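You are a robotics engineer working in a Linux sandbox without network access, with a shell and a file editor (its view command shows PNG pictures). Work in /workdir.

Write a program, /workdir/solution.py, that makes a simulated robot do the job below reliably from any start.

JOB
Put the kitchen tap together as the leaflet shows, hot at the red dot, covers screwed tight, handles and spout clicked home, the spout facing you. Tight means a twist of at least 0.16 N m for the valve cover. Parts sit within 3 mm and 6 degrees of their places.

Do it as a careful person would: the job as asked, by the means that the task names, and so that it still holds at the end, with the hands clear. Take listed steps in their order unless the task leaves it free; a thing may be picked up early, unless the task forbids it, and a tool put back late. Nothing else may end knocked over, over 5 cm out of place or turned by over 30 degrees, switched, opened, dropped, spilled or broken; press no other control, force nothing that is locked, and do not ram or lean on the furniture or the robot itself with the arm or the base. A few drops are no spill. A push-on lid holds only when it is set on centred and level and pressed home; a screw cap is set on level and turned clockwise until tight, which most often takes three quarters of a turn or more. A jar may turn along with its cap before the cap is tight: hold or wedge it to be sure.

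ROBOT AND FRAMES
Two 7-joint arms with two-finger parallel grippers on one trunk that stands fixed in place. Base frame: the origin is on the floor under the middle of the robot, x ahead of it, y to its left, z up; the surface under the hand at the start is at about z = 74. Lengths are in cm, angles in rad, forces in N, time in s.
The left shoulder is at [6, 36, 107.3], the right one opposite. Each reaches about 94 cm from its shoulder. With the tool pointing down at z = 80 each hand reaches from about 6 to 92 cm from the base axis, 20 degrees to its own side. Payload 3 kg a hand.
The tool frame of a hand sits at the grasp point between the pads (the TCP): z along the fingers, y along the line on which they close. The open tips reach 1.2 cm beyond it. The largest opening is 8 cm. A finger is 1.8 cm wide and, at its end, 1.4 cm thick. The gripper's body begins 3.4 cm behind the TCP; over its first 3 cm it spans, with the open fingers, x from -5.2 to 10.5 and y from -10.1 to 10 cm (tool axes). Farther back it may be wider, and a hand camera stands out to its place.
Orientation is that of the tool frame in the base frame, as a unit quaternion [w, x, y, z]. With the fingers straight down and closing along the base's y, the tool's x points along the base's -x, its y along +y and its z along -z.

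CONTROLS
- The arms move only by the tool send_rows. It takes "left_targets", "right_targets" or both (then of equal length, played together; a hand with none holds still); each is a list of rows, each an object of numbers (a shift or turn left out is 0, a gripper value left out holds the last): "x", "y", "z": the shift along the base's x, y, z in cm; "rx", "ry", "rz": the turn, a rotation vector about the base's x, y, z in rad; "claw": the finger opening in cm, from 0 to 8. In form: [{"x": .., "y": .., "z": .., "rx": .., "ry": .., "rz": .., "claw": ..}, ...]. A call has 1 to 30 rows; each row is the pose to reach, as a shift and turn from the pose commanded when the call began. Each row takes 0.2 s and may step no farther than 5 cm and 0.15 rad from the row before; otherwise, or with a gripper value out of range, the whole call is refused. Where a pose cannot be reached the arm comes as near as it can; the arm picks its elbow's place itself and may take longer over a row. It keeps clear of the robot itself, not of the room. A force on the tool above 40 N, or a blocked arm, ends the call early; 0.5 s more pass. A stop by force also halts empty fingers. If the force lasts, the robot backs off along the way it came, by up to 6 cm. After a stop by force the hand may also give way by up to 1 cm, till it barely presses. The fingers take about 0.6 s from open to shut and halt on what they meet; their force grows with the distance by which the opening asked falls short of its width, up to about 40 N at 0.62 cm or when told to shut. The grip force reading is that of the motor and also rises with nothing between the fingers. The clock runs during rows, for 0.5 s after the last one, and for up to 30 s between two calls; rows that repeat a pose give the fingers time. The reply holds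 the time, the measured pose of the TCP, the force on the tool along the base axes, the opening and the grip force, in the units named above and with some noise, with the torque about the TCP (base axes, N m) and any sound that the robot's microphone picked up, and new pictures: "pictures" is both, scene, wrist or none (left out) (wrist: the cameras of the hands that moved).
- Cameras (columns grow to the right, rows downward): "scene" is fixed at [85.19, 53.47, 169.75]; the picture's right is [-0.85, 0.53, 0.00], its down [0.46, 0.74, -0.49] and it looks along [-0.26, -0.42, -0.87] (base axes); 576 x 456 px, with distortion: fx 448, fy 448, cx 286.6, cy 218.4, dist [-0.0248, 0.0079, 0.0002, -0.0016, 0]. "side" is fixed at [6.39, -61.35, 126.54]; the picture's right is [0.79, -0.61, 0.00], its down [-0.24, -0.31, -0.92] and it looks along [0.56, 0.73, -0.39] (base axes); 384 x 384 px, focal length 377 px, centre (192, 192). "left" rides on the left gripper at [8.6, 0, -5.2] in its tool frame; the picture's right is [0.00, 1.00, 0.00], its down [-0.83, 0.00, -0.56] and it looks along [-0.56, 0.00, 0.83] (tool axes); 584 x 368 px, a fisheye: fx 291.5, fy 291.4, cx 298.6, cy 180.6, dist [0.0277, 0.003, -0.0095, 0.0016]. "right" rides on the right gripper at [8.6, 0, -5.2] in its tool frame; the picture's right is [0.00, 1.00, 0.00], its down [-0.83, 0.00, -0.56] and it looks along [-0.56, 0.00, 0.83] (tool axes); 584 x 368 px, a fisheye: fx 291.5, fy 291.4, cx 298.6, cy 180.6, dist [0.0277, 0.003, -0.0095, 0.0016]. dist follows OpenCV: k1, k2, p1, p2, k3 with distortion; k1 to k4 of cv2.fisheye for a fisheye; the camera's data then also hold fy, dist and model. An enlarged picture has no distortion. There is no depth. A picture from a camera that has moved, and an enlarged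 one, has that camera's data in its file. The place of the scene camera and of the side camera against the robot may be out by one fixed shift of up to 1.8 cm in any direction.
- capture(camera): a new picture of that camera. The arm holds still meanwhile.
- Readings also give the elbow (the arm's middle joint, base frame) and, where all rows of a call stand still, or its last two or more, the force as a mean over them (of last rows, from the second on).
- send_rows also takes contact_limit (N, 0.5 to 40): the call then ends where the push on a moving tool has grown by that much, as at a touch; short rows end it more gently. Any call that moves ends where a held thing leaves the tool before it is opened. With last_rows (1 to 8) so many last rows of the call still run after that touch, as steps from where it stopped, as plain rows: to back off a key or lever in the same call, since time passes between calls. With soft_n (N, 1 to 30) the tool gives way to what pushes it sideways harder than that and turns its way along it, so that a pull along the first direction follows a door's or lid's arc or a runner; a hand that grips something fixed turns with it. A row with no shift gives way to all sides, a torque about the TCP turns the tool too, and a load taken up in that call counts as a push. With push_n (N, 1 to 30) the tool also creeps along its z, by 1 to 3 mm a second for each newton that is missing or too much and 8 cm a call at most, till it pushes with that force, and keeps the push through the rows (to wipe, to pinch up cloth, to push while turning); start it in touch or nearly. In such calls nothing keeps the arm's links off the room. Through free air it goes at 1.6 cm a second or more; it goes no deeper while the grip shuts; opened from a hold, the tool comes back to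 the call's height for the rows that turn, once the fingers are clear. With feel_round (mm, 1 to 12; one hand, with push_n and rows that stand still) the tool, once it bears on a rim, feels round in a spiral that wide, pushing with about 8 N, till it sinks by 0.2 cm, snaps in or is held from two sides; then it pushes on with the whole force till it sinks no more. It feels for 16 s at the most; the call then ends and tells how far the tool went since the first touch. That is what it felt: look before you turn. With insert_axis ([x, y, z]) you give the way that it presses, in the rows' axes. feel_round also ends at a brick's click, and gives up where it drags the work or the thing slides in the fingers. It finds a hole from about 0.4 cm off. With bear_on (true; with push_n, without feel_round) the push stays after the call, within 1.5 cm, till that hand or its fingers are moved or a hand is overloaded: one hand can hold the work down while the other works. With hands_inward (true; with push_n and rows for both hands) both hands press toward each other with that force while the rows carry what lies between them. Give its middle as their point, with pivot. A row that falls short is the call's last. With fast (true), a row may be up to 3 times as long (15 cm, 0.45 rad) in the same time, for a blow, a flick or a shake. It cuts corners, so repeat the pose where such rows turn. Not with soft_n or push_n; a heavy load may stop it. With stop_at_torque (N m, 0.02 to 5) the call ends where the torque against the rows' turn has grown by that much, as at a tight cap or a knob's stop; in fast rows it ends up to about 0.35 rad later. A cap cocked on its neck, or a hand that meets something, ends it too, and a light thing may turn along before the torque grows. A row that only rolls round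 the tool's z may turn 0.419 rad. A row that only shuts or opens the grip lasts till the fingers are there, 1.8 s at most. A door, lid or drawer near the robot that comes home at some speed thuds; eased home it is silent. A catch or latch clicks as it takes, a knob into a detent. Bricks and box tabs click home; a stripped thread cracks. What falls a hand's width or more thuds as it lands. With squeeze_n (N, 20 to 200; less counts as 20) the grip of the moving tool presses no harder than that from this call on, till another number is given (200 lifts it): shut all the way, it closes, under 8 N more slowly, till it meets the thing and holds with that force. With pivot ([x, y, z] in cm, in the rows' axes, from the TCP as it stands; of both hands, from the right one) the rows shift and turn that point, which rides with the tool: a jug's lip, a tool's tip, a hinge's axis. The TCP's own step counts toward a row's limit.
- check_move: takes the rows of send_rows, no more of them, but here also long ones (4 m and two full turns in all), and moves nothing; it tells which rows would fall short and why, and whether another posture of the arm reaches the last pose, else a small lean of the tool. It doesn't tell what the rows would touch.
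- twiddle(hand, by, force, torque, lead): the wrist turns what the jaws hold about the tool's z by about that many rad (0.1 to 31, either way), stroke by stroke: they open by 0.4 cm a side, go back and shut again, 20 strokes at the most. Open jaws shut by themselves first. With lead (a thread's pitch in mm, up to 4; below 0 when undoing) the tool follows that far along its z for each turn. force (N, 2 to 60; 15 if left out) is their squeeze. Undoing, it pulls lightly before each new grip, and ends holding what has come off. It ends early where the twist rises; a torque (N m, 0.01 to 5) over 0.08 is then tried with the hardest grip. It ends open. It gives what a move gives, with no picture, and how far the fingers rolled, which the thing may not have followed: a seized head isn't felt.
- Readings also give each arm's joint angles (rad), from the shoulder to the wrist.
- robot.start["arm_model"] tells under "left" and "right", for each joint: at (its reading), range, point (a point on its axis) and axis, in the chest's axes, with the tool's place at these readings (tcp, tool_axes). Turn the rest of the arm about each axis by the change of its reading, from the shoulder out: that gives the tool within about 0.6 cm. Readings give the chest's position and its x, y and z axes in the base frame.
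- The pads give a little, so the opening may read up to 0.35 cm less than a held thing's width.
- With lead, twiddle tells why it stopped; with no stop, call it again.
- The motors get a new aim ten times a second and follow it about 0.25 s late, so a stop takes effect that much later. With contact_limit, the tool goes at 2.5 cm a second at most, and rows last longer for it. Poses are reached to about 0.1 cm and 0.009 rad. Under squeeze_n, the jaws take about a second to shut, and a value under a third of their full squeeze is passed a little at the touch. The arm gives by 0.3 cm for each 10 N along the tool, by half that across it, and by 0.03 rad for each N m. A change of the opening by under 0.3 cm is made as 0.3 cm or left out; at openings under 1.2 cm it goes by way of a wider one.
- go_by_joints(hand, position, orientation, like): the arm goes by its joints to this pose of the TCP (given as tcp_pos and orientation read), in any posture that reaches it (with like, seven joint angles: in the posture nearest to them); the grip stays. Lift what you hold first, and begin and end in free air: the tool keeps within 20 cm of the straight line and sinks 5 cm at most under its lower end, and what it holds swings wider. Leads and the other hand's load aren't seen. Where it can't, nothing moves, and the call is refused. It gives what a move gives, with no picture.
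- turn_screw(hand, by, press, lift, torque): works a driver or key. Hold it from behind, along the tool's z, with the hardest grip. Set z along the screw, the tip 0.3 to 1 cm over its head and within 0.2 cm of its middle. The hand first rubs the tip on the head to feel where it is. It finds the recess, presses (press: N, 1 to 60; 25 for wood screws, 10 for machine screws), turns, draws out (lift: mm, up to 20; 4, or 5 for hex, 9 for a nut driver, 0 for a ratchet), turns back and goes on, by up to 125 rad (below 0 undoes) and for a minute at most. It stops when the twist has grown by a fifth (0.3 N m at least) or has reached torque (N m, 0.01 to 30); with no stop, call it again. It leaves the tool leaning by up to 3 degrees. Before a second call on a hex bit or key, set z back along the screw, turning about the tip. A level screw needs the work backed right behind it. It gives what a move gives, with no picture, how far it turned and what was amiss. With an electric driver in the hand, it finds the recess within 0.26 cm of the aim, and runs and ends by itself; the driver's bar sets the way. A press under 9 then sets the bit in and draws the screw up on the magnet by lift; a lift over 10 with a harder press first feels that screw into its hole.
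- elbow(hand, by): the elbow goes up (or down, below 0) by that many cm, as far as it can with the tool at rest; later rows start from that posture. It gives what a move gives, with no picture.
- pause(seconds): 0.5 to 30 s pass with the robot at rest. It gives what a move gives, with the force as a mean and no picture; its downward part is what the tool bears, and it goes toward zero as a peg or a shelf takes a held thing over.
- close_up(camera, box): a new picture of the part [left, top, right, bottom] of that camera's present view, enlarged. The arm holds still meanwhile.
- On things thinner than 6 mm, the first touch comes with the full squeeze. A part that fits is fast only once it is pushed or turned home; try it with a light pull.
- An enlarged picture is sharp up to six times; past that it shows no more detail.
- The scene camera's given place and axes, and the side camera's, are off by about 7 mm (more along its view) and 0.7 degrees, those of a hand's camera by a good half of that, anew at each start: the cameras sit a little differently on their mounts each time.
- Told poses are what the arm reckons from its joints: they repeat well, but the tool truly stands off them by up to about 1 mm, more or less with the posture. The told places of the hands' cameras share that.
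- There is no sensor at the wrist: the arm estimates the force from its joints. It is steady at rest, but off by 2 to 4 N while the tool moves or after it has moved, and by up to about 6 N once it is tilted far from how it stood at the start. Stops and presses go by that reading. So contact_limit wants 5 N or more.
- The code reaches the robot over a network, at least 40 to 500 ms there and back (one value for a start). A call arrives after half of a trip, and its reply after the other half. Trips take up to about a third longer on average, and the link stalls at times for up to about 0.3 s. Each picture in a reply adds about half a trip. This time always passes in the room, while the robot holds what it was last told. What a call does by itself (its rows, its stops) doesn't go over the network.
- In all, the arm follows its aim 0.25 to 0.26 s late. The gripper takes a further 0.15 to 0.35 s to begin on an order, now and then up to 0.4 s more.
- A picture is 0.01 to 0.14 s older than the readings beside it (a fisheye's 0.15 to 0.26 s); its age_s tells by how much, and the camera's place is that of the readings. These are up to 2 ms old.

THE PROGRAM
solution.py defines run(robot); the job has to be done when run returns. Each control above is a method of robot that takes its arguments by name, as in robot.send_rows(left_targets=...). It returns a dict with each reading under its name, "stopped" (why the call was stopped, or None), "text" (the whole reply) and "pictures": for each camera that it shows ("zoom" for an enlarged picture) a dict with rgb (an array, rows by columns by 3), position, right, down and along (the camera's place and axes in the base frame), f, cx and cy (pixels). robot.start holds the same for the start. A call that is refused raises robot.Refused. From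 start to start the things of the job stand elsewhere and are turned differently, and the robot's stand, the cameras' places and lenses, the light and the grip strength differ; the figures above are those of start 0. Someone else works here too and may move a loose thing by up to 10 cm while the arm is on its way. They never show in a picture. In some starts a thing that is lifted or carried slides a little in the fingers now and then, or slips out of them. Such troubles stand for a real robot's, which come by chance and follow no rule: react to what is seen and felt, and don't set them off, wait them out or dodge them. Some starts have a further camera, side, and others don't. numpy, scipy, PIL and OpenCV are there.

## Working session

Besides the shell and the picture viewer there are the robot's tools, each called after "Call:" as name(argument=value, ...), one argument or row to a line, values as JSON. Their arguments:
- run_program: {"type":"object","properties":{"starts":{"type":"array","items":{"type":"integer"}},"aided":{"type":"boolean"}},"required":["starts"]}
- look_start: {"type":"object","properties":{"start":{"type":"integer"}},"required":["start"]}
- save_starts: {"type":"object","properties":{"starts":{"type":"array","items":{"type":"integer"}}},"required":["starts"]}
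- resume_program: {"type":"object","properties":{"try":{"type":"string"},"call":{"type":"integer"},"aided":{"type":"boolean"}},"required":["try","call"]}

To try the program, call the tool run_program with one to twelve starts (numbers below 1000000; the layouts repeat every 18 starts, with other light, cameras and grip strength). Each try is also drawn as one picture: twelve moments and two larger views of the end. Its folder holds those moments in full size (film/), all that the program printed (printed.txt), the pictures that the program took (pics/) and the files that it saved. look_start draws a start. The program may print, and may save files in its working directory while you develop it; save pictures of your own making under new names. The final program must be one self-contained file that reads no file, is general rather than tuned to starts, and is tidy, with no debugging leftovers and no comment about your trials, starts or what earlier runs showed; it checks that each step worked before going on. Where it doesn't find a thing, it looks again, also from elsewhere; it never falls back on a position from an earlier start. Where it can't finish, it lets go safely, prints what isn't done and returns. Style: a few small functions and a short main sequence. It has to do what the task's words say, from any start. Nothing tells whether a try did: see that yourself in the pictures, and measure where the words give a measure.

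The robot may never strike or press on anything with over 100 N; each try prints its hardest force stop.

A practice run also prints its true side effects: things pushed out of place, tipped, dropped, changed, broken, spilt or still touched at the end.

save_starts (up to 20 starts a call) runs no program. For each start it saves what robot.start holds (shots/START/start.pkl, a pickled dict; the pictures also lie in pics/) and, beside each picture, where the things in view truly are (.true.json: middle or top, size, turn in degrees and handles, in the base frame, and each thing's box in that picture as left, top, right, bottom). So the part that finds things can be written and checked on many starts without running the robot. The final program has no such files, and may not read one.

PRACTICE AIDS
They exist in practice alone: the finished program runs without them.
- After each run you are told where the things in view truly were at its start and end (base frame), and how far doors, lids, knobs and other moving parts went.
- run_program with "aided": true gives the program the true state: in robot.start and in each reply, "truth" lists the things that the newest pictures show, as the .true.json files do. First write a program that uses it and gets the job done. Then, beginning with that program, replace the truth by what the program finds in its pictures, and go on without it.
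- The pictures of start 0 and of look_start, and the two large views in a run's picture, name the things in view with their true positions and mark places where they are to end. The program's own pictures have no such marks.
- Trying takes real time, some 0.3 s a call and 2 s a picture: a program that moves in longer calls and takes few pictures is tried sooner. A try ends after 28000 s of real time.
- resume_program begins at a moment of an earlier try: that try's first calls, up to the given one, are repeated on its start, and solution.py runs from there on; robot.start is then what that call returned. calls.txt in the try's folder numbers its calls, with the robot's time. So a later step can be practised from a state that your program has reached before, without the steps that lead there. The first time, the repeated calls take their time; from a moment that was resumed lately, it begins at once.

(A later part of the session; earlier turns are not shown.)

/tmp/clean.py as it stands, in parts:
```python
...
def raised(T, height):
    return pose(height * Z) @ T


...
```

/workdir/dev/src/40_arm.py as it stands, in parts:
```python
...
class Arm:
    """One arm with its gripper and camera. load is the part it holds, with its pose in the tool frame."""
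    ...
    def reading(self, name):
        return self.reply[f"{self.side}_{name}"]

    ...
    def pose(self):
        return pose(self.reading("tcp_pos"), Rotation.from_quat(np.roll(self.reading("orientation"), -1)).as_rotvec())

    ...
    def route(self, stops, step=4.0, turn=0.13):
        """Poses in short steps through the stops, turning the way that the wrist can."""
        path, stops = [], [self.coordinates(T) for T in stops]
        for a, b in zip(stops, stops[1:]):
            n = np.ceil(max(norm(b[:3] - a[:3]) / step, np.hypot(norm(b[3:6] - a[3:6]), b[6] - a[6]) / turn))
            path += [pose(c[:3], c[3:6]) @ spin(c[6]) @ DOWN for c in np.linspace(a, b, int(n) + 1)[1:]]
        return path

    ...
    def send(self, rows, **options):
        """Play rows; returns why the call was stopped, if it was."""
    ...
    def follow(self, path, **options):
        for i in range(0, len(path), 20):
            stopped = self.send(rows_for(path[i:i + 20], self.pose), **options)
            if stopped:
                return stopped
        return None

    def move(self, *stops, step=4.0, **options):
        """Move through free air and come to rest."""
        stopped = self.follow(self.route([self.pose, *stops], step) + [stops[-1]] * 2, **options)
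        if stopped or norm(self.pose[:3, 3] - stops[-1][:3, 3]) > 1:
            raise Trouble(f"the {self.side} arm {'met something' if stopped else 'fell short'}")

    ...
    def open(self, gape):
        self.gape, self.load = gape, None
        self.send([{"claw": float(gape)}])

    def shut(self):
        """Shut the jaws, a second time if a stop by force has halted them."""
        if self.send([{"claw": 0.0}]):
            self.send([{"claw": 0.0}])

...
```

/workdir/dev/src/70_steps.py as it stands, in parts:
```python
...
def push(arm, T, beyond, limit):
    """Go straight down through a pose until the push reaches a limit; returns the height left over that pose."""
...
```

```bash
cd /workdir/dev; cat src/30_vision.py; ls /workdir/runs | tail -30
```

```text
# ---------------------------------------------------------------- pictures

FINGER_ROW = 245  # below this row a hand's camera sees its own fingers


class Picture:
    """A picture with its lens and the camera's pose (x right, y down, z along)."""

    def __init__(self, data, mount=np.eye(4)):
        self.rgb, self.fisheye = data["rgb"], data.get("model") == "fisheye"
        self.focal = np.array([data["f"], data.get("fy", data["f"])])
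        self.centre, self.dist = np.array([data["cx"], data["cy"]]), data.get("dist")
        self.told = pose(data["position"])
        self.told[:3, :3] = np.column_stack([data["right"], data["down"], data["along"]])
        self.pose = self.told @ mount
        self.smooth = cv2.GaussianBlur(self.rgb.astype(np.float32), (0, 0), 1.0)
        self.fields = {}

    @property
    def eye(self):
        return self.pose[:3, 3]

    def bend(self, off_axis):
        return 1 + sum(k * off_axis ** (2 * i + 2) for i, k in enumerate(self.dist))

    def project(self, points):
        p = (points - self.eye) @ self.pose[:3, :3]
        if not self.fisheye:
            return self.centre + self.focal * p[..., :2] / np.maximum(p[..., 2:], 1.0)
        off_axis = np.minimum(np.arctan2(norm(p[..., :2]), p[..., 2]), 1.5)[..., None]
        return self.centre + self.focal * unit(p[..., :2]) * off_axis * self.bend(off_axis)

    def meet(self, pixel, point, normal=Z):
        """Where the ray through a pixel meets a plane."""
        q = (np.asarray(pixel, float) - self.centre) / self.focal
        if self.fisheye:
            off_axis = bent = norm(q)[..., None]
            for _ in range(6):
                off_axis = bent / self.bend(off_axis)
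            q = unit(q) * np.tan(np.minimum(off_axis, 1.5))
        ray = np.concatenate([q, np.ones_like(q[..., :1])], axis=-1) @ self.pose[:3, :3].T
        return self.eye + ray * ((point - self.eye) @ normal / (ray @ normal))[..., None]

    def scale(self, point):
        """Pixels per cm at a point."""
        return self.focal[0] / max(norm(point - self.eye) if self.fisheye else (point - self.eye) @ self.pose[:3, 2], 1)

    def shows(self, pixels, border=2):
        return np.all((pixels > border) & (pixels < np.array(self.rgb.shape[1::-1]) - border), axis=-1)

    def colours(self, pixels):
        pixels = pixels.reshape(-1, *pixels.shape[-2:]).astype(np.float32)
        return cv2.remap(self.smooth, pixels, None, cv2.INTER_LINEAR, borderMode=cv2.BORDER_REPLICATE)

    @cached_property
    def tint(self):
        """How blue rather than red each pixel is, whatever its brightness."""
        return np.log((self.smooth[..., 2] + 12) / (self.smooth[..., 0] + 12))

    def ground(self):
        """The point of the table's plane that each pixel looks at."""
        return self.meet(np.dstack(np.indices(self.tint.shape)[::-1]), TABLE * Z)

    def things(self, table_tint):
        """Mask of the pixels that differ in tint from the bare table round them, or glare."""
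        light = self.smooth.sum(2)
        glare = light > 1.7 * np.median(light)
        bare = ((np.abs(self.tint - table_tint) < 0.2) & ~glare).astype(np.float32)
        total, weight = (cv2.blur(cv2.blur(a, (41, 41)), (41, 41)) for a in (self.tint * bare, bare))
        return glare | (np.abs(self.tint - (total + 0.01 * table_tint) / (weight + 0.01)) > 0.14)

    def mask(self, shape, T, margin=0.0):
        """Mask of the pixels that a thing covers, grown by a margin."""
        mask, width = np.zeros(self.tint.shape, np.uint8), round(2 * margin * self.scale(apply(T, shape.middle)))
        for piece in shape.pieces:
            hull = cv2.convexHull(np.round(self.project(apply(T, piece))).astype(np.int32))
            cv2.fillConvexPoly(mask, hull, 1)
            cv2.polylines(mask, [hull], True, 1, max(1, width))
        return mask > 0

    def trace(self, T, points, tangents):
        """Pixels and unit normals of an outline."""
        pixels = self.project(apply(T, points))
        along = unit(self.project(apply(T, points + 0.01 * tangents)) - pixels)
        return pixels, along[:, ::-1] * [1, -1]

    def edge_field(self, shrink):
        """Edge directions (doubled angles, of length about 1) in the picture shrunk by a factor."""
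        if shrink not in self.fields:
            small = cv2.GaussianBlur(self.rgb.astype(np.float32), (0, 0), 0.7 * shrink)[::shrink, ::shrink]
            gy, gx = np.gradient(small, axis=(0, 1))
            energy = (gx * gx + gy * gy).sum(2)
            doubled = np.dstack([(gx * gx - gy * gy).sum(2), 2 * (gx * gy).sum(2)])
            usual = 0.6 * energy + 0.4 * cv2.GaussianBlur(energy, (0, 0), 2.0) + 6 * np.median(energy) + 4
            self.fields[shrink] = np.pad(doubled / usual[..., None], ((1, 1), (1, 1), (0, 0)))
        return self.fields[shrink]

    def nearest_edges(self, pixels, normals, reach):
        """The clearest edge within reach pixels along each normal, and whether there is one."""
        steps = np.arange(-reach - 1, reach + 1.1, 0.5)
        profile = self.colours(pixels[:, None] + normals[:, None] * steps[:, None])
        slope, steps = norm(profile[:, 2:] - profile[:, :-2]), steps[1:-1]
        best = np.argmax((slope * (1 - 0.7 * (steps / (reach + 1)) ** 2))[:, 1:-1], axis=1) + 1
        before, peak, after = (slope[np.arange(len(best)), best + k] for k in (-1, 0, 1))
        between = np.clip(0.5 * (before - after) / np.minimum(before - 2 * peak + after, -1e-6), -1, 1)
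        return pixels + normals * (steps[best] + 0.5 * between)[:, None], self.shows(pixels, reach) & (peak > 3)


# ---------------------------------------------------------------- fitting shapes to pictures

def best_fit(scored):
    return max(scored, key=lambda item: item[0])


def agreement(picture, shape, T, cell, reach=0.0):
    """How well a thing's outline lies on edges (up to about 1), at its best shift within reach, and that shift."""
    scale = picture.scale(apply(T, shape.middle))
    shrink = max(1, round(scale * cell))
    edges, steps = picture.edge_field(shrink), int(np.ceil(reach * scale / shrink))
    pixels, normals = picture.trace(T, *shape.outline(T, picture.eye))
    doubled = np.column_stack([normals[:, 0] ** 2 - normals[:, 1] ** 2, 2 * normals[:, 0] * normals[:, 1]])
    cells = np.round(pixels / shrink).astype(int)[:, :, None] + np.arange(-steps, steps + 1) + 1
    columns, rows = np.clip(cells[:, 0], 0, edges.shape[1] - 1), np.clip(cells[:, 1], 0, edges.shape[0] - 1)
    scores = np.einsum("nijk,nk->ij", edges[rows[:, :, None], columns[:, None, :]], doubled) / len(pixels)
    return scores.max(), (np.array(np.unravel_index(scores.argmax(), scores.shape))[::-1] - steps) * shrink


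def search(picture, shape, guesses, reach, normal=Z, cell=0.08):
    """The guesses, each shifted by up to reach in a plane to where it suits the picture, best first."""
    found = []
    for T in guesses:
        middle = apply(T, shape.middle)
        score, shift = agreement(picture, shape, T, cell, reach)
        found.append((score, pose(picture.meet(picture.project(middle) + shift, middle, normal) - middle) @ T))
    return [T for _, T in sorted(found, key=lambda item: -item[0])]


def refine(pictures, shape, T, spread, axes=np.eye(4), reaches=(0.16, 0.08, 0.04, 0.03)):
    """Score and pose near T at which the outline lies on edges. spread: three shifts and three turns along axes."""
    pivot = axes.copy()
    pivot[:3, 3] = apply(T, shape.middle)
    rest, spread, x = inv(pivot) @ T, np.array(spread, float), np.zeros(6)

    def moved(x):
        return pivot @ pose(*(x * spread).reshape(2, 3)) @ rest

    def misses(x):
        rows = np.concatenate([((picture.project(apply(moved(x), points)) - edges) * normals).sum(1)
                               for picture, points, edges, normals in targets])
        return np.r_[np.sign(rows) * np.sqrt(np.log1p(rows ** 2)), x]

    for reach in reaches:
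        targets = []
        for picture in pictures:
            points, tangents = shape.outline(T, picture.eye)
            pixels, normals = picture.trace(T, points, tangents)
            width = max(2, round(reach * picture.scale(pivot[:3, 3])))
            edges, valid = picture.nearest_edges(pixels, normals, width)
            targets.append((picture, points[valid], edges[valid], normals[valid] / (0.3 * width)))
        x = least_squares(misses, x, max_nfev=8).x
        T = moved(x)
    return float(np.mean([agreement(picture, shape, T, 0.035)[0] for picture in pictures])), T


def place_outline(views, frame, size, poses):
    """Score and pose on the table at which a rectangle has things inside it and bare table round it."""
    def scores(poses, gap):
        inner, outer = (apply(frame, np.vstack([line(a, b, 2.5)[0] for a, b in rectangle(*(np.array(size) + g))]))
                        for g in (-gap, gap))
        total = 0
        for points, sign in ((inner, 1), (outer[outer[:, 2] < 8], -1)):
            points = np.einsum("pij,nj->pni", poses[:, :3, :3], points) + poses[:, None, :3, 3]
            seen = things = 0
            for picture, mask in views:
                pixels = picture.project(points)
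                valid = picture.shows(pixels) & (pixels[..., 1] < FINGER_ROW)
                columns, rows = np.moveaxis(np.round(pixels).astype(int) * valid[..., None], -1, 0)
                seen, things = seen + valid, things + mask[rows, columns] * valid
            total = total + sign * ((things + 0.05) / (seen + 0.1)).mean(1)
        return total

    best = poses[scores(poses, 1.6).argmax()]
    for step in (0.6, 0.2):
        poses = np.array([best @ pose((i * step, j * step, 0), 0.05 * k * step * Z)
                          for i, j, k in product(range(-4, 5), repeat=3)])
        best = poses[(scores(poses, 1.2) + scores(poses, 0.7) + scores(poses, 0.3)).argmax()]
    return scores(best[None], 1.6)[0], best


def overlap(picture, things, shape, T):
    """How well a thing at T accounts for the pixels that are not table (0 to 1)."""
    inside, near = picture.mask(shape, T, 0.1), picture.mask(shape, T, 0.9)
    covered = (things & inside).sum()
    return covered / max((things & near).sum(), 1) * min(1, covered / (0.45 * max(inside.sum(), 1)))


def colour_of(picture, kind, T):
    """Whether a part is hot (red) or cold (blue), if that shows."""
    if not kind.marks:
        return ""
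    points = np.array([apply(spin(a), [r, 0, z]) for r, z in kind.marks for a in turns(24)])
    hidden = np.any([rod.hides(points, apply(inv(T), picture.eye)) for rod in kind.shape.rods], axis=0)
    red, green, blue = picture.colours(picture.project(apply(T, points)))[0].T + 12
    hot, cold = (~hidden & (red > 1.6 * green)).sum(), (~hidden & (blue > 1.1 * red)).sum()
    return "" if max(hot, cold) < 6 else "hot" if hot > cold else "cold"


def by_knurl(picture, T):
    """The pose of a cover seen from the side, its foot being the end that the knurl lies nearer to."""
    facing = bearing(apply(inv(T), picture.eye))
    arcs = [[apply(spin(facing + a), [1.9, 0, z]) for a in np.linspace(-0.7, 0.7, 60)] for z in (0.6, 2.0)]
    foot, top = np.median(norm(np.diff(picture.colours(picture.project(apply(T, arcs))), n=2, axis=1)), axis=1)
    return T @ pose(2 * COVER.shape.middle, np.pi * X) if top > 2.5 * foot else T


ON_TABLE = (0.3, 0.3, 0, 0, 0, 0.1)


def settle(picture, things, kind, T, reach, tries=1):
    """Score (about 1 if it is there) and pose of a part that rests on the table within reach of T."""
    middle, cell = pose(apply(T, kind.shape.middle)), max(0.08, 0.02 * kind.shape.radius)
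    guesses = [middle @ spin(a) @ inv(middle) @ T for a in np.linspace(-0.16, 0.16, 9)]
    score, T = best_fit(refine([picture], kind.shape, T, ON_TABLE, reaches=(2 * cell, cell, 0.04, 0.03))
                        for T in search(picture, kind.shape, guesses, reach, cell=cell)[:tries])
    if kind is COVER and abs(T[2, 2]) < 0.5:
        T = by_knurl(picture, T)
    return score * overlap(picture, things, kind.shape, T) / kind.clarity, T


def recognise(picture, things, pixel, kinds, reach):
    """Score and part, of the given kinds, that suit the picture best near a pixel."""
    found = []
    for kind, rest in ((kind, rest) for kind in kinds for rest in kind.rests):
        guesses, coarse = [], max(0.12, 0.035 * kind.shape.radius)
        for T in kind.on_table(*rest):
            middle = apply(T, kind.shape.middle)
            guesses.append(pose(picture.meet(pixel, middle) - middle) @ T)
        for T in search(picture, kind.shape, guesses, reach, cell=coarse)[:2]:
            score, T = settle(picture, things, kind, T, 3 * coarse)
            found.append((score, Part(kind, T, colour_of(picture, kind, T))))
    return best_fit(found)


def find_by_outline(pictures, kind, spots):
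    """Score and pose of a part that rests near one of some spots, going by its edges in several pictures."""
    resting, found = [T for rest in kind.rests for T in kind.on_table(*rest)], []
    for picture, spot in product(pictures, spots):
        guesses = [pose(spot - np.r_[apply(T, kind.shape.middle)[:2], TABLE]) @ T for T in resting]
        found += search(picture, kind.shape, guesses, 3, cell=0.15)[:3]
    found.sort(key=lambda T: -sum(agreement(picture, kind.shape, T, 0.1, 0.3)[0] for picture in pictures))
    return best_fit(refine(pictures, kind.shape, T, [0.3] * 3 + [0.1] * 3, reaches=(0.3, 0.2, 0.12, 0.06))
                    for T in found[:8])


047_start76
048_start65
049_start70
050_start70
051_start77
051_start78
051_start79
051_start80
051_start81
051_start82
051_start83
051_start84
051_start85
051_start86
051_start87
051_start88
052_start85
053_start85
054_start100
054_start89
054_start90
054_start91
054_start92
054_start93
054_start94
054_start95
054_start96
054_start97
054_start98
054_start99
```

```bash
cd /workdir/runs/054_start94; grep -n -B14 -A6 "push 30" log.txt | grep -v "^.*   fit" | tail -60; sed -n 268,278p calls.txt | cut -c1-260
```

```text
124-PLAN #203 handle hot [ 55.9 -19.5  74.    0. ] ('left', 2.7, array([ 55.9, -19.5,  76.4,  -0.1,  -0. ,  -1. ]), array([74.6,  1.5, 89.4, -0.1, -0.1, -0.8]), 0) cpu 0.5
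133-   load True 2.69 [-0.08  0.02  0.01] [ 0.02 -0.02 -0.01] true-fit None
135-  shift [-0.07  0.    0.  ]
136-  push 8 left 0.08 off [0.06 0.05] F [-0.4, -2.2, 2.0] False
137-  # 221 send_ro 656.1 heard: snap
138:  push 30 left -0.08 off [-0.06 -0.05] F [1.7, -2.6, 2.7] False
144-  seen handle True (-0.02, -1)
145-PLAN #228 handle cold [ 50.9 -38.   74.    0. ] ('right', 2.7, array([ 50.9, -38. ,  76.4,   0. ,  -0. ,   0.5]), array([ 74.5, -13.5,  89.4,   0. ,  -0. ,   0.8]), 0) cpu 0.3
154-   load True 2.69 [-0.01 -0.06  0.06] [ 0.   -0.    0.01] true-fit None
156-  shift [-0.03 -0.03  0.  ]
157-  push 8 left 0.06 off [-0.   -0.02] F [-0.5, 1.0, 4.2] True
158-  # 244 send_ro 709.8 heard: snap
159:  push 30 left -0.08 off [0.13 0.03] F [-0.8, 0.1, 3.1] True
165-  seen handle True (0.02, 0)
--
175-   load True 3.26 [0.   0.01 0.05] [-0. -0. -0.] true-fit None
177-  shift [-0.04  0.04  0.  ]
178-  push 8 left 1.63 off [0.05 0.06] F [0.3, -0.3, 2.5] True
179-  # 265 send_ro 770.0 the right tool went since the first touch: [-0.08, 0.06, -0.75] STOP it sank and bears again, or is held from two sides; the comm
185-  seen bush False (0.96, 4)
186-  touch press_home right [74.6 -6.  85.9  0.  -0.   0.   0.9]
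187-  push 7 left 1.0 off [-0.04  0.01] F [-1.2, 1.4, 4.1] True
188-  # 275 send_ro 794.6 STOP the force on the tool passed its limit at 78 N (the readings
189:  push 30 left 0.02 off [-0.12 -0.03] F [-2.7, -0.4, 6.1] True
195-  seen bush True (0.01, 0)
--
212-  LOAD True 2.27 [-0.21  0.25  0.27] [-0.   -0.02 -0.04] true-fit None
214-  shift [ 0.03 -0.12  0.  ]
215-  push 8 left 0.17 off [0.03 0.07] F [-3.4, -1.9, 1.9] True
216-  # 300 send_ro 857.3 heard: snap
217:  push 30 left -0.1 off [-0.21  0.16] F [-4.8, -2.5, 1.2] True
223-  seen spout True (-0.11, 0)
268 776.6 s send_rows
269 777.1 s close_up
270 778.0 s check_move
271 779.8 s send_rows
272 782.0 s send_rows
273 785.9 s send_rows
274 791.2 s send_rows
275 794.6 s send_rows
276 796.9 s send_rows
277 799.1 s send_rows
278 799.6 s close_up
```

```bash
cd /workdir/runs; for d in 054_* 051_* 047_*; do echo $d $(grep -h "push 30" $d/log.txt | awk '{print $4, $(NF-2), $(NF-1)}' | tr '\n' '|'); done | cut -c1-260
```

```text
054_start100 -0.14 1.6, 0.0]|-0.09 -0.2, 1.5]|0.04 0.3, 4.5]|0.03 -0.7, 0.6]|
054_start89 -0.04 0.6, 0.7]|-0.02 -1.3, 2.8]|0.01 0.1, 5.4]|0.02 1.5, 1.9]|
054_start90 -0.04 -1.3, 0.7]|-0.02 -2.1, 1.8]|
054_start91 -0.02 -3.0, 2.6]|0.2 -3.3, 2.8]|
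054_start92 0.07 1.2, 0.9]|0.03 -1.3, -0.5]|-0.02 0.1, 3.6]|0.14 1.1, 0.2]|
054_start93 -0.03 1.9, -2.5]|-0.03 1.6, -1.3]|-0.02 1.0, -0.2]|0.16 0.5, -1.7]|
054_start94 -0.08 -2.6, 2.7]|-0.08 0.1, 3.1]|0.02 -0.4, 6.1]|-0.1 -2.5, 1.2]|
054_start95 -0.09 0.4, 0.2]|-0.13 -0.9, 0.4]|0.01 -2.6, 2.0]|0.07 -2.7, 0.2]|
054_start96 -0.09 1.3, -5.1]|-0.01 1.4, -0.2]|-0.04 1.9, 3.3]|0.0 0.9, 0.9]|
054_start97 -0.11 0.0, 2.0]|-0.06 -1.8, 1.0]|0.01 0.7, 3.4]|0.08 -2.1, 3.7]|
054_start98 -0.05 0.7, 2.0]|0.01 -0.2, 2.7]|-0.02 -0.1, 4.4]|0.17 0.8, 0.0]|
054_start99 -0.08 -0.4, 3.7]|-0.08 1.6, -1.4]|
051_start77 -0.04 -1.6, 1.2]|-0.08 -0.6, 0.4]|-0.07 -0.9, 3.6]|0.07 0.4, -0.6]|
051_start78 -0.1 0.9, 2.7]|-0.06 -0.7, 2.1]|0.01 0.8, 4.0]|0.06 1.0, -1.0]|
051_start79 -0.43 -1.2, 2.7]|-0.13 3.1, 5.2]|0.02 1.0, 5.7]|0.03 0.2, 5.2]|
051_start80 0.03 0.5, 1.1]|-0.05 -1.1, 0.9]|0.01 -1.4, 3.7]|0.06 1.6, -0.7]|
051_start81 -0.11 -0.4, 0.4]|-0.29 1.1, -0.7]|0.04 -1.7, 3.4]|0.09 0.2, -1.7]|
051_start82 -0.06 2.8, -0.6]|-0.06 0.0, 0.4]|0.07 1.7, 2.2]|0.1 2.2, 0.7]|
051_start83 -0.06 -0.8, 1.4]|-0.04 1.8, 0.5]|-0.05 2.0, 4.5]|0.13 0.7, 1.6]|
051_start84 -0.06 -3.0, -0.6]|-0.0 0.3, -0.8]|-0.02 -1.7, 2.2]|0.03 -1.3, 0.1]|
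051_start85 0.15 0.2, 4.1]|-0.03 1.5, 4.1]|0.05 0.8, 0.2]|-0.02 0.7, 5.1]|0.1 2.4, -2.3]|
051_start86 -0.03 1.1, 0.8]|-0.08 -0.6, 0.7]|-0.05 -1.6, 2.2]|0.03 -0.9, 0.9]|
051_start87 -0.07 1.6, 1.6]|-0.12 0.9, 1.9]|0.02 0.1, 3.1]|0.18 1.7, 2.6]|
051_start88 -0.08 -3.1, 0.7]|0.01 0.3, 1.7]|-0.05 -0.6, 5.2]|0.08 4.1, 2.8]|
047_start65 -0.02 1.2, 2.7]|-0.06 -0.3, 0.6]|
047_start66 0.06 -1.8, 0.5]|-0.04 5.1, 0.6]|-0.01 0.0, 3.9]|0.15 0.1, 0.6]|
047_start67 -0.02 1.9, 1.1]|0.01 1.9, 2.6]|0.04 1.8, -3.2]|
047_start68 -0.07 2.3, 1.4]|-0.13 -0.2, 1.4]|-0.05 -1.0, 4.9]|-0.05 1.3, 2.6]|
047_start69 0.0 -0.4, 0.1]|0.05 -1.0, 2.5]|0.0 -0.6, 0.9]|0.04 -0.1, 0.7]|
047_start70 0.03 0.0, 3.9]|-0.13 1.4, 2.7]|-0.01 0.4, 0.0]|
047_start71 -0.02 1.5, -2.0]|0.03 2.9, -2.4]|0.07 2.5, 4.0]|0.12 2.5, -2.8]|
047_start72 -0.16 -0.5, 2.1]|-0.05 -1.8, -0.5]|-0.03 0.6, 4.1]|-0.4 -0.8, 0.8]|
047_start73 -0.04 0.5, -0.3]|-0.1 -0.2, 1.3]|-0.01 1.1, 4.4]|-0.29 2.4, 1.5]|
047_start74 -0.03 1.3, 0.7]|-0.05 0.8, 3.0]|-0.01 0.4, 2.6]|0.09 0.9, 0.7]|
047_start75 -0.03 -0.9, 0.5]|-0.09 -2.4, 0.5]|-0.03 -2.1, 0.9]|0.12 -1.3, 4.7]|
047_start76 -0.06 0.4, 1.3]|-0.1 1.7, -0.6]|0.0 1.8, 3.4]|0.15 4.3, -0.7]|
```

```bash
cd /workdir/runs; ls 054_start94 | grep -v pkl; grep -h "passed its limit" */log.txt | sed 's/.*limit at //' | awk '{print $1}' | sort -n | uniq -c | tr '\n' ';'; echo; grep -l "passed its limit" */log.txt | while read f; do echo $f $(grep -A1 "passed its limit" $f | cut -c1-110 | sed 's/.*limit at//' | tr '\n' ' '); done | cut -c1-250 | tail -40; cat 054_start94/printed.txt | head; grep '^\[27[3-6]' 054_start94/joints.txt | cut -c1-80
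```

```text
calls.txt
film
film.png
joints.txt
log.txt
pics
printed.txt
solution.py
      3 40;      1 44;      1 45;      1 46;      3 47;      2 50;      2 55;      2 58;      2 60;      2 62;      2 65;      1 78;      2 84;
018_start8/log.txt 62 N (the readings Trying again: the left arm did not get there (stopped in row 20 (left hand): the force on the tool passed its 60 N (the readings Trying again: the left arm did not get there (stopped in row 4 (left hand): the for
026_start52/log.txt 44 N (the readings push 30 left 0.06 off [0.01 0.02] F [2.2, -0.7, 2.1] True
027_start51/log.txt 46 N (the readings push 35 left -0.5 off [0. 0.03] F [-2.7, -5.4, 3.2] True -- 47 N (the readings push 35 left -0.81 off [0. 0.07] F [-3.1, -5.2, 1.3] True -- 45 N (the readings push 35 left -0.31 off [0.01 0.02] F [-1.7, -6.9, 4.
031_start64/log.txt 40 N (the readings push 30 left 0.02 off [-0.04 0.17] F [-1.0, -0.9, 0.9] True
047_start73/log.txt 40 N (the readings Trying again: the left arm met something.
051_start79/log.txt 40 N (the readings fit 585 check_load bush -0.01 [ 46.07 -6.94 82.51 95.18 165.9 ]
054_start94/log.txt 78 N (the readings push 30 left 0.02 off [-0.12 -0.03] F [-2.7, -0.4, 6.1] True
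The tap is together.
[273, "right", [74.62, -5.97, 88.46], [32.91, -25.01, 122.2], [0.372, 0.841, 0.0
[274, "right", [74.55, -5.98, 86.92], [33.19, -24.9, 121.6], [0.372, 0.862, 0.05
[275, "right", [74.47, -6.02, 85.94], [33.41, -24.81, 121.2], [0.37, 0.878, 0.05
[276, "right", [74.52, -6.05, 94.95], [31.81, -25.61, 124.48], [0.365, 0.763, 0.
```

```bash
cd /workdir/dev; cat build.py; cat m_none.py; cat > m_p1.py <<'E'
# practice only: press the bush in different ways
def _run(robot):
    robot._r.start['pictures']={s:None for s in ('left','right')}
    arm=Arm(robot,'right');T=arm.pose.copy();T[2,3]=85.92
    print('z',arm.pose[2,3])
    push(arm,T,1.8,30)
    print('The end',arm.reply['text'][:1500])
E
python3 build.py dbg.py m_p1.py
```

```text
import sys,glob
src=''.join(open(f).read() for f in sorted(glob.glob('/workdir/dev/src/*.py')))
src=src.rstrip()+'\n'
for extra in sys.argv[1:]: src+='\n\n'+open('/workdir/dev/'+extra).read()
open('/workdir/solution.py','w').write(src)
compile(src,'s','exec')
def _run(robot): pass
```

Call:
resume_program(
  try="054_start94",
  call=274,
)

```text
start 94: the program ran to its end; ended at 798 s after 1 calls; force stops 0; side effects: tap bush is still touched; picture: runs/055_start94/film.png
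truly, at the start (base frame, cm): hot tap valve middle [86.1, -15.3, 77.0], turned 139.0 degrees; cold tap valve middle [84.6, -4.3, 77.0], turned 180.0 degrees; spout bush middle [55.5, -6.2, 75.4], turned -160.0 degrees; valve cover middle [81.1, 25.3, 75.3], turned 34.0 degrees; hot tap handle middle [56.1, -19.7, 75.6], turned -100.0 degrees; valve cover middle [71.6, 23.5, 75.3], turned 119.0 degrees; cold tap handle middle [50.9, -38.1, 75.6], turned 77.0 degrees; tap spout middle [84.3, -33.1, 75.2], turned -126.0 degrees
truly, at the end (base frame, cm): hot tap valve middle [74.5, 1.5, 85.5], turned 151.0 degrees; cold tap valve middle [74.5, -13.5, 85.5], turned 90.0 degrees; spout bush middle [74.4, -6.0, 83.2], turned 180.0 degrees; valve cover middle [74.5, 1.5, 85.1], turned 6.0 degrees; hot tap handle middle [74.5, 1.5, 88.6], turned -90.0 degrees; valve cover middle [74.5, -13.5, 85.1], turned 122.0 degrees; cold tap handle middle [74.5, -13.5, 88.6], turned 90.0 degrees; tap spout middle [84.3, -33.1, 75.2], turned -126.0 degrees; tap leaflet middle [105.2, -5.5, 87.3], turned -90.0 degrees
The end time_s: 798.0
left_tcp_pos: [37.92, 49.97, 107.98]
left_orientation: [0.001, -0.002, 1.0, 0.0]
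left_ft_force: [-0.5, -2.6, 1.7]
left_torque: [0.32, -0.15, -0.1]
left_opening: 4.1
left_grasp_force: 0.0
left_joint angles: [-0.126, -0.661, -0.258, 2.648, -0.175, 1.141, -0.257]
left_elbow: [-7.32, 36.41, 137.11]
right_tcp_pos: [74.6, -6.0, 85.96]
right_orientation: [0.0, -0.422, 0.907, 0.0]
right_ft_force: [-0.2, 0.2, 6.5]
right_torque: [-0.05, 0.17, 0.34]
right_opening: 1.52
right_grasp_force: 0.0
right_joint angles: [0.37, 0.88, 0.059, 1.281, -0.054, 0.983, -0.433]
right_elbow: [33.41, -24.8, 121.1]
right joints allow a turn about the tool's z of: [2.793, -3.491]
chest position: [-0.01, -0.01, 107.3]
chest axes: [[1.0, 0.0, 0.0001], [0.0, 1.0, 0.0], [-0.0001, 0.0, 1.0]]
stopped in row 29 (right hand): the force on the tool changed by as much as was asked; the commanded pose now lies on the row's line, as far along as the tool got
```

```bash
cd /workdir/dev; cat > m_p1.py <<'E'
# practice only: press the bush in different ways
def _run(robot):
    robot._r.start['pictures']={s:None for s in ('left','right')}
    arm=Arm(robot,'right');T=arm.pose.copy();T[2,3]=85.92
    out=[]
    for i in range(16):
        s=arm.send([{'z':-0.075},{'z':-0.15}])
        out.append((round(arm.pose[2,3]-85.92,2),arm.reading('ft_force')[2],s and s[-60:]))
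    print('The end',out)
E
python3 build.py dbg.py m_p1.py
```

```text
(no output)
```

Call:
resume_program(
  try="054_start94",
  call=274,
)

```text
start 94: the program ran to its end; ended at 814 s after 16 calls; force stops 0; side effects: tap bush is still touched; picture: runs/056_start94/film.png
truly, at the start (base frame, cm): hot tap valve middle [86.1, -15.3, 77.0], turned 139.0 degrees; cold tap valve middle [84.6, -4.3, 77.0], turned 180.0 degrees; spout bush middle [55.5, -6.2, 75.4], turned -160.0 degrees; valve cover middle [81.1, 25.3, 75.3], turned 34.0 degrees; hot tap handle middle [56.1, -19.7, 75.6], turned -100.0 degrees; valve cover middle [71.6, 23.5, 75.3], turned 119.0 degrees; cold tap handle middle [50.9, -38.1, 75.6], turned 77.0 degrees; tap spout middle [84.3, -33.1, 75.2], turned -126.0 degrees
truly, at the end (base frame, cm): spout bush middle [74.5, -6.0, 83.2], turned -180.0 degrees; valve cover middle [74.5, 1.5, 85.1], turned 6.0 degrees; hot tap handle middle [74.5, 1.5, 88.6], turned -90.0 degrees; valve cover middle [74.5, -13.5, 85.1], turned 122.0 degrees; cold tap handle middle [74.5, -13.5, 88.6], turned 90.0 degrees; tap spout middle [84.3, -33.1, 75.2], turned -126.0 degrees; tap leaflet middle [105.2, -5.5, 87.3], turned -90.0 degrees
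The end [(np.float64(1.0), 7.8, None), (np.float64(1.0), 9.6, None), (np.float64(1.0), 13.2, None), (np.float64(1.0), 14.5, None), (np.float64(1.0), 16.1, None), (np.float64(0.11), 3.1, None), (np.float64(0.03), 4.5, None), (np.float64(0.03), 7.2, None), (np.float64(0.02), 10.4, None), (np.float64(0.02), 12.1, None), (np.float64(0.02), 15.6, None), (np.float64(0.02), 17.2, None), (np.float64(0.02), 20.8, None), (np.float64(0.02), 22.1, None), (np.float64(0.02), 25.7, None), (np.float64(0.02), 27.2, None)]
```

```bash
cd /workdir/dev; grep -B8 "passed its limit" ../runs/026_start52/log.txt ../runs/031_start64/log.txt | grep -v " fit " | cut -c1-150; cat > m_p1.py <<'E'
# practice only: press the bush in different ways
def _run(robot):
    robot._r.start['pictures']={s:None for s in ('left','right')}
    arm=Arm(robot,'right');T=arm.pose.copy();T[2,3]=85.92
    out=[]
    for i in range(14):
        t0=arm.reply['time_s']
        left=push(arm,T,1.8-0.013*i,30)
        out.append((round(float(left),2),round(arm.reply['time_s']-t0,1),arm.reply['stopped'] and arm.reply['stopped'][8:14]+arm.reply['stopped'][45:80]))
        arm.move(raised(T,0.6),step=.5);arm.open(4.6);arm.move(raised(T,-0.75),step=.3);arm.shut()
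        arm.move(raised(T,1.0),step=.1);arm.move(raised(T,0.45),step=.1);arm.open(4.6);arm.move(raised(T,2.5),step=.5);arm.open(1.5)
        out.append(round(float(push(arm,T,0,7)),2))
    print('The end',out)
E
python3 build.py dbg.py m_p1.py
```

```text
../runs/026_start52/log.txt-  push 8 left 2.06 off [-0.03  0.02] F [0.8, -0.3, -0.2] True
../runs/026_start52/log.txt-  # 265 send_ro 711.6 the right tool went since the first touch: [-0.14, -0.01, -1.24]
../runs/026_start52/log.txt-  seen bush False (0.47, -1)
../runs/026_start52/log.txt-  touch press_home right [69.6 -0.9 85.9  0.  -0.   0.   0.9]
../runs/026_start52/log.txt-  push 7 left 0.48 off [ 0.04 -0.  ] F [1.8, -0.6, 0.2] True
../runs/026_start52/log.txt:  # 275 send_ro 734.5 STOP the force on the tool passed its limit at 44 N (the readings
--
../runs/031_start64/log.txt-  seen bush False (0.96, 0)
../runs/031_start64/log.txt-  touch press_home left [64.5  9.  85.9 -0.  -0.   0.  -0.9]
../runs/031_start64/log.txt-  push 7 left 0.97 off [-0.07 -0.04] F [0.1, -0.1, 1.7] True
../runs/031_start64/log.txt:  # 245 send_ro 675.8 STOP the force on the tool passed its limit at 40 N (the readings
```

Call:
resume_program(
  try="054_start94",
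  call=274,
)

```text
start 94: the program crashed; ended at 1235 s after 153 calls; force stops 2, the hardest at 62 N; side effects: none; picture: runs/057_start94/film.png
truly, at the start (base frame, cm): hot tap valve middle [86.1, -15.3, 77.0], turned 139.0 degrees; cold tap valve middle [84.6, -4.3, 77.0], turned 180.0 degrees; spout bush middle [55.5, -6.2, 75.4], turned -160.0 degrees; valve cover middle [81.1, 25.3, 75.3], turned 34.0 degrees; hot tap handle middle [56.1, -19.7, 75.6], turned -100.0 degrees; valve cover middle [71.6, 23.5, 75.3], turned 119.0 degrees; cold tap handle middle [50.9, -38.1, 75.6], turned 77.0 degrees; tap spout middle [84.3, -33.1, 75.2], turned -126.0 degrees
truly, at the end (base frame, cm): hot tap valve middle [74.5, 1.5, 85.5], turned 151.0 degrees; spout bush middle [74.5, -6.0, 84.9], turned -177.0 degrees; valve cover middle [74.5, 1.5, 85.1], turned 6.0 degrees; hot tap handle middle [74.5, 1.5, 88.6], turned -90.0 degrees; valve cover middle [74.5, -13.5, 85.1], turned 122.0 degrees; cold tap handle middle [74.5, -13.5, 88.6], turned 90.0 degrees; tap spout middle [84.3, -33.1, 75.2], turned -126.0 degrees; tap leaflet middle [105.2, -5.5, 87.3], turned -90.0 degrees
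Traceback (most recent call last):
  File "solution.py", line 1720, in run
    _log();_run(_Spy(robot));print('cpu',round(_time.process_time()))
           ~~~~^^^^^^^^^^^^^
  File "solution.py", line 1738, in _run
    arm.move(raised(T,1.0),step=.1);arm.move(raised(T,0.45),step=.1);arm.open(4.6);arm.move(raised(T,2.5),step=.5);arm.open(1.5)
                                                                                   ~~~~~~~~^^^^^^^^^^^^^^^^^^^^^^^
  File "solution.py", line 732, in move
    raise Trouble(f"the {self.side} arm {'met something' if stopped else 'fell short'}")
<run_path>.Trouble: the right arm fell short
```

```bash
cd /workdir/runs/057_start94; cut -c1-120 log.txt | head -50
```

```text
  push 30 left 0.04 off [ 0.04 -0.03] F [-0.2, 0.2, 6.5] True
  push 7 left 0.39 off [0.06 0.  ] F [1.3, -0.2, 6.2] True
  # 12 send_ro 829.3 STOP the force on the tool passed its limit at 61 N (the readings
  push 30 left 0.02 off [0.   0.05] F [1.3, 0.6, 4.3] True
  push 7 left 0.37 off [0.02 0.01] F [-0.8, 1.6, 2.5] True
  push 30 left 0.03 off [0.17 0.08] F [-0.1, -0.1, 4.4] True
  push 7 left 1.67 off [ 0.01 -0.01] F [-1.2, 0.4, 2.3] True
  push 30 left 0.0 off [0.06 0.02] F [0.0, 2.5, 5.7] True
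  push 7 left 1.46 off [-0.01 -0.04] F [1.9, 0.3, -0.5] True
  push 30 left 0.0 off [ 0.07 -0.04] F [-0.7, 1.7, 6.4] True
  push 7 left 0.15 off [ 0.   -0.02] F [-1.0, 1.0, 3.0] True
  push 30 left 0.02 off [ 0.07 -0.04] F [-1.9, 0.9, 7.4] True
  push 7 left 1.58 off [ 0.03 -0.03] F [0.5, 1.7, 3.1] True
  push 30 left 0.02 off [0.01 0.1 ] F [-1.2, 1.3, 7.1] True
  push 7 left 1.29 off [0.   0.01] F [0.0, -0.1, 0.9] True
  push 30 left 0.01 off [0.04 0.01] F [0.5, -0.7, 5.2] True
  push 7 left 0.32 off [-0.02  0.09] F [0.3, -0.2, 2.2] True
  # 89 send_ro 1052.1 STOP the force on the tool passed its limit at 62 N (the readings
  push 30 left 0.02 off [ 0.1  -0.06] F [-0.1, 1.4, 2.8] True
  push 7 left 0.1 off [-0.04  0.05] F [-0.5, 0.5, 3.8] False
  push 30 left 0.0 off [-0.07 -0.01] F [1.1, 0.7, 6.0] False
  push 7 left 1.49 off [-0.02  0.06] F [0.2, -0.3, 2.4] True
  push 30 left 0.02 off [ 0.05 -0.07] F [1.4, 0.2, 5.2] True
  push 7 left 1.15 off [0.02 0.02] F [-1.3, 0.5, 4.5] True
  push 30 left 0.02 off [0.05 0.01] F [1.8, 1.5, 4.5] True
  push 7 left 1.21 off [ 0.01 -0.01] F [0.1, 0.1, 2.2] True
  push 30 left 0.03 off [0.07 0.02] F [2.5, 1.1, 5.0] True
  push 7 left 1.67 off [ 0.07 -0.04] F [2.1, 1.5, 0.1] True
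  push 30 left 0.04 off [0.02 0.01] F [-2.6, -1.5, 4.6] True
```

```bash
cd /workdir/runs; for d in 054_* 051_* 047_*; do grep -v " fit " $d/log.txt | awk '/^PLAN/{p=($3=="bush")} p&&/push 8/{printf "%s ",$4} p&&/first touch/{printf "(feel) "} p&&/push 7/{printf "press %s;",$4}'; echo -n " | "; done | fold -w 200; cd ../dev; cat > m_p1.py <<'E'
# practice only: press the bush in different ways
def _run(robot):
    robot._r.start['pictures']={s:None for s in ('left','right')}
    arm=Arm(robot,'right');T=arm.pose.copy();T[2,3]=85.92
    def st(n): print('The',n,round(arm.pose[2,3]-85.92+.75,2),arm.reading('ft_force'),arm.reading('torque'),arm.reading('opening'),(arm.reply['stopped'] or '')[:90])
    arm.move(raised(T,1.6),step=.5);arm.open(4.6);arm.move(raised(T,1-0.75),step=.3);arm.shut();st('held')
    arm.send([{'z':-.1},{'z':-.2},{'z':-.3}]);st('load')
    for s in (1,-1,1,-1):
        arm.send([{'rz':s*.1*i} for i in range(1,6)]);st('turn')
    for s in (1,-1,1,-1):
        arm.send([{'rz':s*.1*i,'z':-.05*i} for i in range(1,6)]);st('turn+down')
    arm.open(4.6);arm.move(raised(T,6),step=1)
E
python3 build.py dbg.py m_p1.py
```

```text
0.41 press 0.04; | 1.97 (feel) press 0.03; |  |  | 1.98 (feel) press 1.11; | 1.66 (feel) press 1.31; | 1.63 (feel) press 1.0; | 1.43 press 1.48; | 1.47 press 1.43; | 1.49 press 1.48; | 2.03 (feel) pre
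ss 1.39; | 2.07 (feel)  | 0.06 press -0.02; | 1.97 (feel) press 1.07; | 1.67 (feel) press 1.17; | 1.96 (feel) press 1.23; | 1.76 (feel) press 1.1; | 2.06 (feel) press 1.34; | 1.64 (feel) press 1.01; |
 1.45 press 1.42; | 2.05 (feel) press 1.17; | 0.11 press 0.05; | 1.7 (feel) press 1.13; | 2.03 (feel) press 1.42; |  | 1.43 press 1.43; | 1.5 press 1.48; | 1.71 (feel) press 0.81; | 1.69 (feel) press 
1.26; | 1.7 (feel) press 0.98; | 0.04 press 0.08; | 0.19 press 0.07; | 1.71 (feel) press 1.24; | 1.65 (feel) press 0.98; | 1.75 (feel) press 0.84; | 1.67 (feel) press -0.01; | 
```

Call:
resume_program(
  try="054_start94",
  call=274,
)

```text
start 94: the program ran to its end; ended at 821 s after 15 calls; force stops 0; side effects: none; picture: runs/058_start94/film.png
truly, at the start (base frame, cm): hot tap valve middle [86.1, -15.3, 77.0], turned 139.0 degrees; cold tap valve middle [84.6, -4.3, 77.0], turned 180.0 degrees; spout bush middle [55.5, -6.2, 75.4], turned -160.0 degrees; valve cover middle [81.1, 25.3, 75.3], turned 34.0 degrees; hot tap handle middle [56.1, -19.7, 75.6], turned -100.0 degrees; valve cover middle [71.6, 23.5, 75.3], turned 119.0 degrees; cold tap handle middle [50.9, -38.1, 75.6], turned 77.0 degrees; tap spout middle [84.3, -33.1, 75.2], turned -126.0 degrees
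truly, at the end (base frame, cm): spout bush middle [74.6, -6.0, 83.3], turned -176.0 degrees; valve cover middle [74.5, 1.5, 85.1], turned 6.0 degrees; hot tap handle middle [74.5, 1.5, 88.6], turned -90.0 degrees; valve cover middle [74.5, -13.5, 85.1], turned 122.0 degrees; cold tap handle middle [74.5, -13.5, 88.6], turned 90.0 degrees; tap spout middle [84.3, -33.1, 75.2], turned -126.0 degrees; tap leaflet middle [105.2, -5.5, 87.3], turned -90.0 degrees
```

```bash
cd /workdir/runs; cut -c1-160 058_start94/log.txt
```

```text
The held 0.95 [0.6, 1.7, 1.6] [-0.22, -0.04, 0.22] 3.25 
The load 0.69 [1.8, -0.7, 2.9] [0.01, 0.22, 0.28] 3.25 
The turn 0.73 [1.4, -1.0, 2.5] [0.08, 0.15, 0.14] 3.25 
The turn 0.72 [2.9, 0.3, 0.7] [-0.14, 0.42, 0.38] 3.21 
The turn 0.71 [0.6, 1.6, 2.8] [-0.05, 0.25, 0.48] 3.21 
The turn 0.7 [0.2, 1.5, 0.7] [-0.11, 0.02, 0.46] 3.21 
The turn+down 0.4 [0.4, 3.2, 2.2] [-0.45, 0.24, 0.49] 3.21 
The turn+down 0.37 [0.3, -2.1, 7.4] [0.18, 0.3, 0.33] 3.21 
The turn+down 0.16 [-1.3, -0.7, 5.1] [-0.05, 0.12, 0.46] 3.21 
The turn+down 0.16 [-1.6, 1.4, 11.1] [-0.28, -0.09, 0.41] 3.21 
cpu 1
```

```bash
cd /workdir/dev; cat > m_p1.py <<'E'
# practice only: press the bush in different ways
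def _run(robot):
    robot._r.start['pictures']={s:None for s in ('left','right')}
    arm=Arm(robot,'right');T=arm.pose.copy();T[2,3]=85.92
    def st(): return f"{arm.pose[2,3]-85.92+.6:.2f}/{arm.reading('ft_force')[2]:.0f}"
    arm.move(raised(T,1.6),step=.5);arm.open(4.6);arm.move(raised(T,1-0.6),step=.3);arm.shut();print('The held',st())
    for k in range(3):
        for s,n in ((-1,6 if k==0 else 10),(1,10)):
            out=[]
            for i in range(n):
                arm.send([{'z':.1*s},{'z':.2*s}]);out.append(st())
            print('The',s,*out)
        arm.send([{'rz':.1}])
    arm.open(4.6);arm.move(raised(T,6),step=1)
E
python3 build.py dbg.py m_p1.py
```

```text
(no output)
```

Call:
resume_program(
  try="054_start94",
  call=274,
)

```text
start 94: the program ran to its end; ended at 885 s after 65 calls; force stops 0; side effects: none; picture: runs/059_start94/film.png
truly, at the start (base frame, cm): hot tap valve middle [86.1, -15.3, 77.0], turned 139.0 degrees; cold tap valve middle [84.6, -4.3, 77.0], turned 180.0 degrees; spout bush middle [55.5, -6.2, 75.4], turned -160.0 degrees; valve cover middle [81.1, 25.3, 75.3], turned 34.0 degrees; hot tap handle middle [56.1, -19.7, 75.6], turned -100.0 degrees; valve cover middle [71.6, 23.5, 75.3], turned 119.0 degrees; cold tap handle middle [50.9, -38.1, 75.6], turned 77.0 degrees; tap spout middle [84.3, -33.1, 75.2], turned -126.0 degrees
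truly, at the end (base frame, cm): spout bush middle [74.5, -6.0, 84.4], turned -161.0 degrees; valve cover middle [74.5, 1.5, 85.1], turned 6.0 degrees; hot tap handle middle [74.5, 1.5, 88.6], turned -90.0 degrees; valve cover middle [74.5, -13.5, 85.1], turned 122.0 degrees; cold tap handle middle [74.5, -13.5, 88.6], turned 90.0 degrees; tap spout middle [84.3, -33.1, 75.2], turned -126.0 degrees; tap leaflet middle [105.2, -5.5, 87.3], turned -90.0 degrees
The held 0.94/3
```

```bash
cd /workdir/runs; cut -c1-160 059_start94/log.txt
```

```text
The held 0.94/3
The -1 0.94/5 0.94/9 0.94/12 0.28/6 0.17/6 0.17/10
The 1 0.16/7 0.16/3 0.34/1 0.57/2 0.78/1 1.00/1 1.21/1 1.41/-1 1.43/-2 1.43/-8
The -1 1.57/-1 1.57/4 1.57/7 1.51/9 1.47/11 1.39/14 1.34/16 1.22/16 1.21/19 1.07/21
The 1 1.05/18 1.05/15 1.05/12 1.05/8 1.05/5 1.05/2 1.05/-2 1.08/-4 1.12/-6 1.13/-9
The -1 1.23/-6 1.23/-4 1.23/1 1.23/4 1.23/6 1.23/9 1.22/12 1.18/15 1.17/18 1.09/21
The 1 1.07/17 1.07/14 1.07/10 1.07/7 1.07/4 1.07/1 1.07/-3 1.07/-6 1.10/-9 1.15/-11
cpu 1
```

```bash
cd /workdir/dev; cat > m_p1.py <<'E'
# practice only: press the bush in different ways
def _run(robot):
    robot._r.start['pictures']={s:None for s in ('left','right')}
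    arm=Arm(robot,'right');T=arm.pose.copy();T[2,3]=85.92
    rng=np.random.default_rng(1);h=1.0
    for i in range(16):
      try:
        arm.move(raised(T,h+.6),step=.5);arm.open(4.6);arm.move(raised(T,h-0.55),step=.3);arm.shut()
        left=push(arm,raised(T,-.55),1.8,30);s=arm.reply['stopped'] and arm.reply['stopped'][8:18]+arm.reply['stopped'][45:80]
        arm.open(4.6);arm.move(raised(T,2),step=.5);arm.open(1.5);end=push(arm,T,0,7)
        print('RES',i,'from',round(h,2),'left',round(left,2),'end',round(end,2),s)
        arm.move(raised(T,end+.6),step=.5);arm.open(4.6);arm.move(raised(T,end-0.75),step=.3);arm.shut()
        g=rng.uniform(.4,1.3)
        arm.follow(arm.route([arm.pose,raised(T,g-.75)],step=.1));arm.send([{'rz':float(rng.uniform(.05,.14))}]);arm.open(4.6)
        arm.move(raised(T,2.5),step=.5);arm.open(1.5);h=push(arm,T,0,5)
      except Trouble as t: print('RES',t);break
    print('The end')
E
python3 build.py dbg.py m_p1.py
```

```text
(no output)
```

Call:
resume_program(
  try="054_start94",
  call=274,
)

```text
start 94: the program ran to its end; ended at 1575 s after 307 calls; force stops 0; side effects: none; picture: runs/060_start94/film.png
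truly, at the start (base frame, cm): hot tap valve middle [86.1, -15.3, 77.0], turned 139.0 degrees; cold tap valve middle [84.6, -4.3, 77.0], turned 180.0 degrees; spout bush middle [55.5, -6.2, 75.4], turned -160.0 degrees; valve cover middle [81.1, 25.3, 75.3], turned 34.0 degrees; hot tap handle middle [56.1, -19.7, 75.6], turned -100.0 degrees; valve cover middle [71.6, 23.5, 75.3], turned 119.0 degrees; cold tap handle middle [50.9, -38.1, 75.6], turned 77.0 degrees; tap spout middle [84.3, -33.1, 75.2], turned -126.0 degrees
truly, at the end (base frame, cm): spout bush middle [74.5, -6.0, 83.4], turned -102.0 degrees; valve cover middle [74.5, 1.5, 85.1], turned 6.0 degrees; hot tap handle middle [74.5, 1.5, 88.6], turned -90.0 degrees; valve cover middle [74.5, -13.5, 85.1], turned 122.0 degrees; cold tap handle middle [74.5, -13.5, 88.6], turned 90.0 degrees; tap spout middle [84.3, -33.1, 75.2], turned -126.0 degrees; tap leaflet middle [105.2, -5.5, 87.3], turned -90.0 degrees
The end
```

```bash
cd /workdir/runs; grep -h "RES\|STOP" 060_start94/log.txt | cut -c1-160
```

```text
RES 0 from 1.0 left -0.03 end 0.05 in row 28 the tool changed by as much as was 
RES 1 from 0.36 left -0.02 end 0.03 in row 23 the tool changed by as much as was 
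RES 2 from 2.04 left 0.57 end 0.01 in row 26 the tool changed by as much as was 
RES 3 from 0.13 left -0.02 end 0.03 None
RES 4 from 0.61 left 0.14 end 0.26 in row 22 the tool changed by as much as was 
RES 5 from 0.38 left -0.02 end 0.1 in row 24 the tool changed by as much as was 
RES 6 from 0.27 left -0.01 end 0.04 None
RES 7 from 0.2 left -0.02 end 0.02 in row 22 the tool changed by as much as was 
RES 8 from 0.12 left -0.02 end 0.72 in row 20 the tool changed by as much as was 
RES 9 from 0.02 left -0.02 end 0.05 in row 20 the tool changed by as much as was 
RES 10 from 0.11 left -0.03 end 0.04 in row 21 the tool changed by as much as was 
RES 11 from 1.92 left 0.57 end 0.02 in row 28 the tool changed by as much as was 
RES 12 from 0.65 left -0.02 end 0.03 in row 25 the tool changed by as much as was 
RES 13 from 0.83 left -0.02 end 0.05 in row 27 the tool changed by as much as was 
RES 14 from 1.32 left 0.58 end 0.04 in row 25 the tool changed by as much as was 
RES 15 from 0.09 left -0.04 end 0.03 in row 21 the tool changed by as much as was 
```

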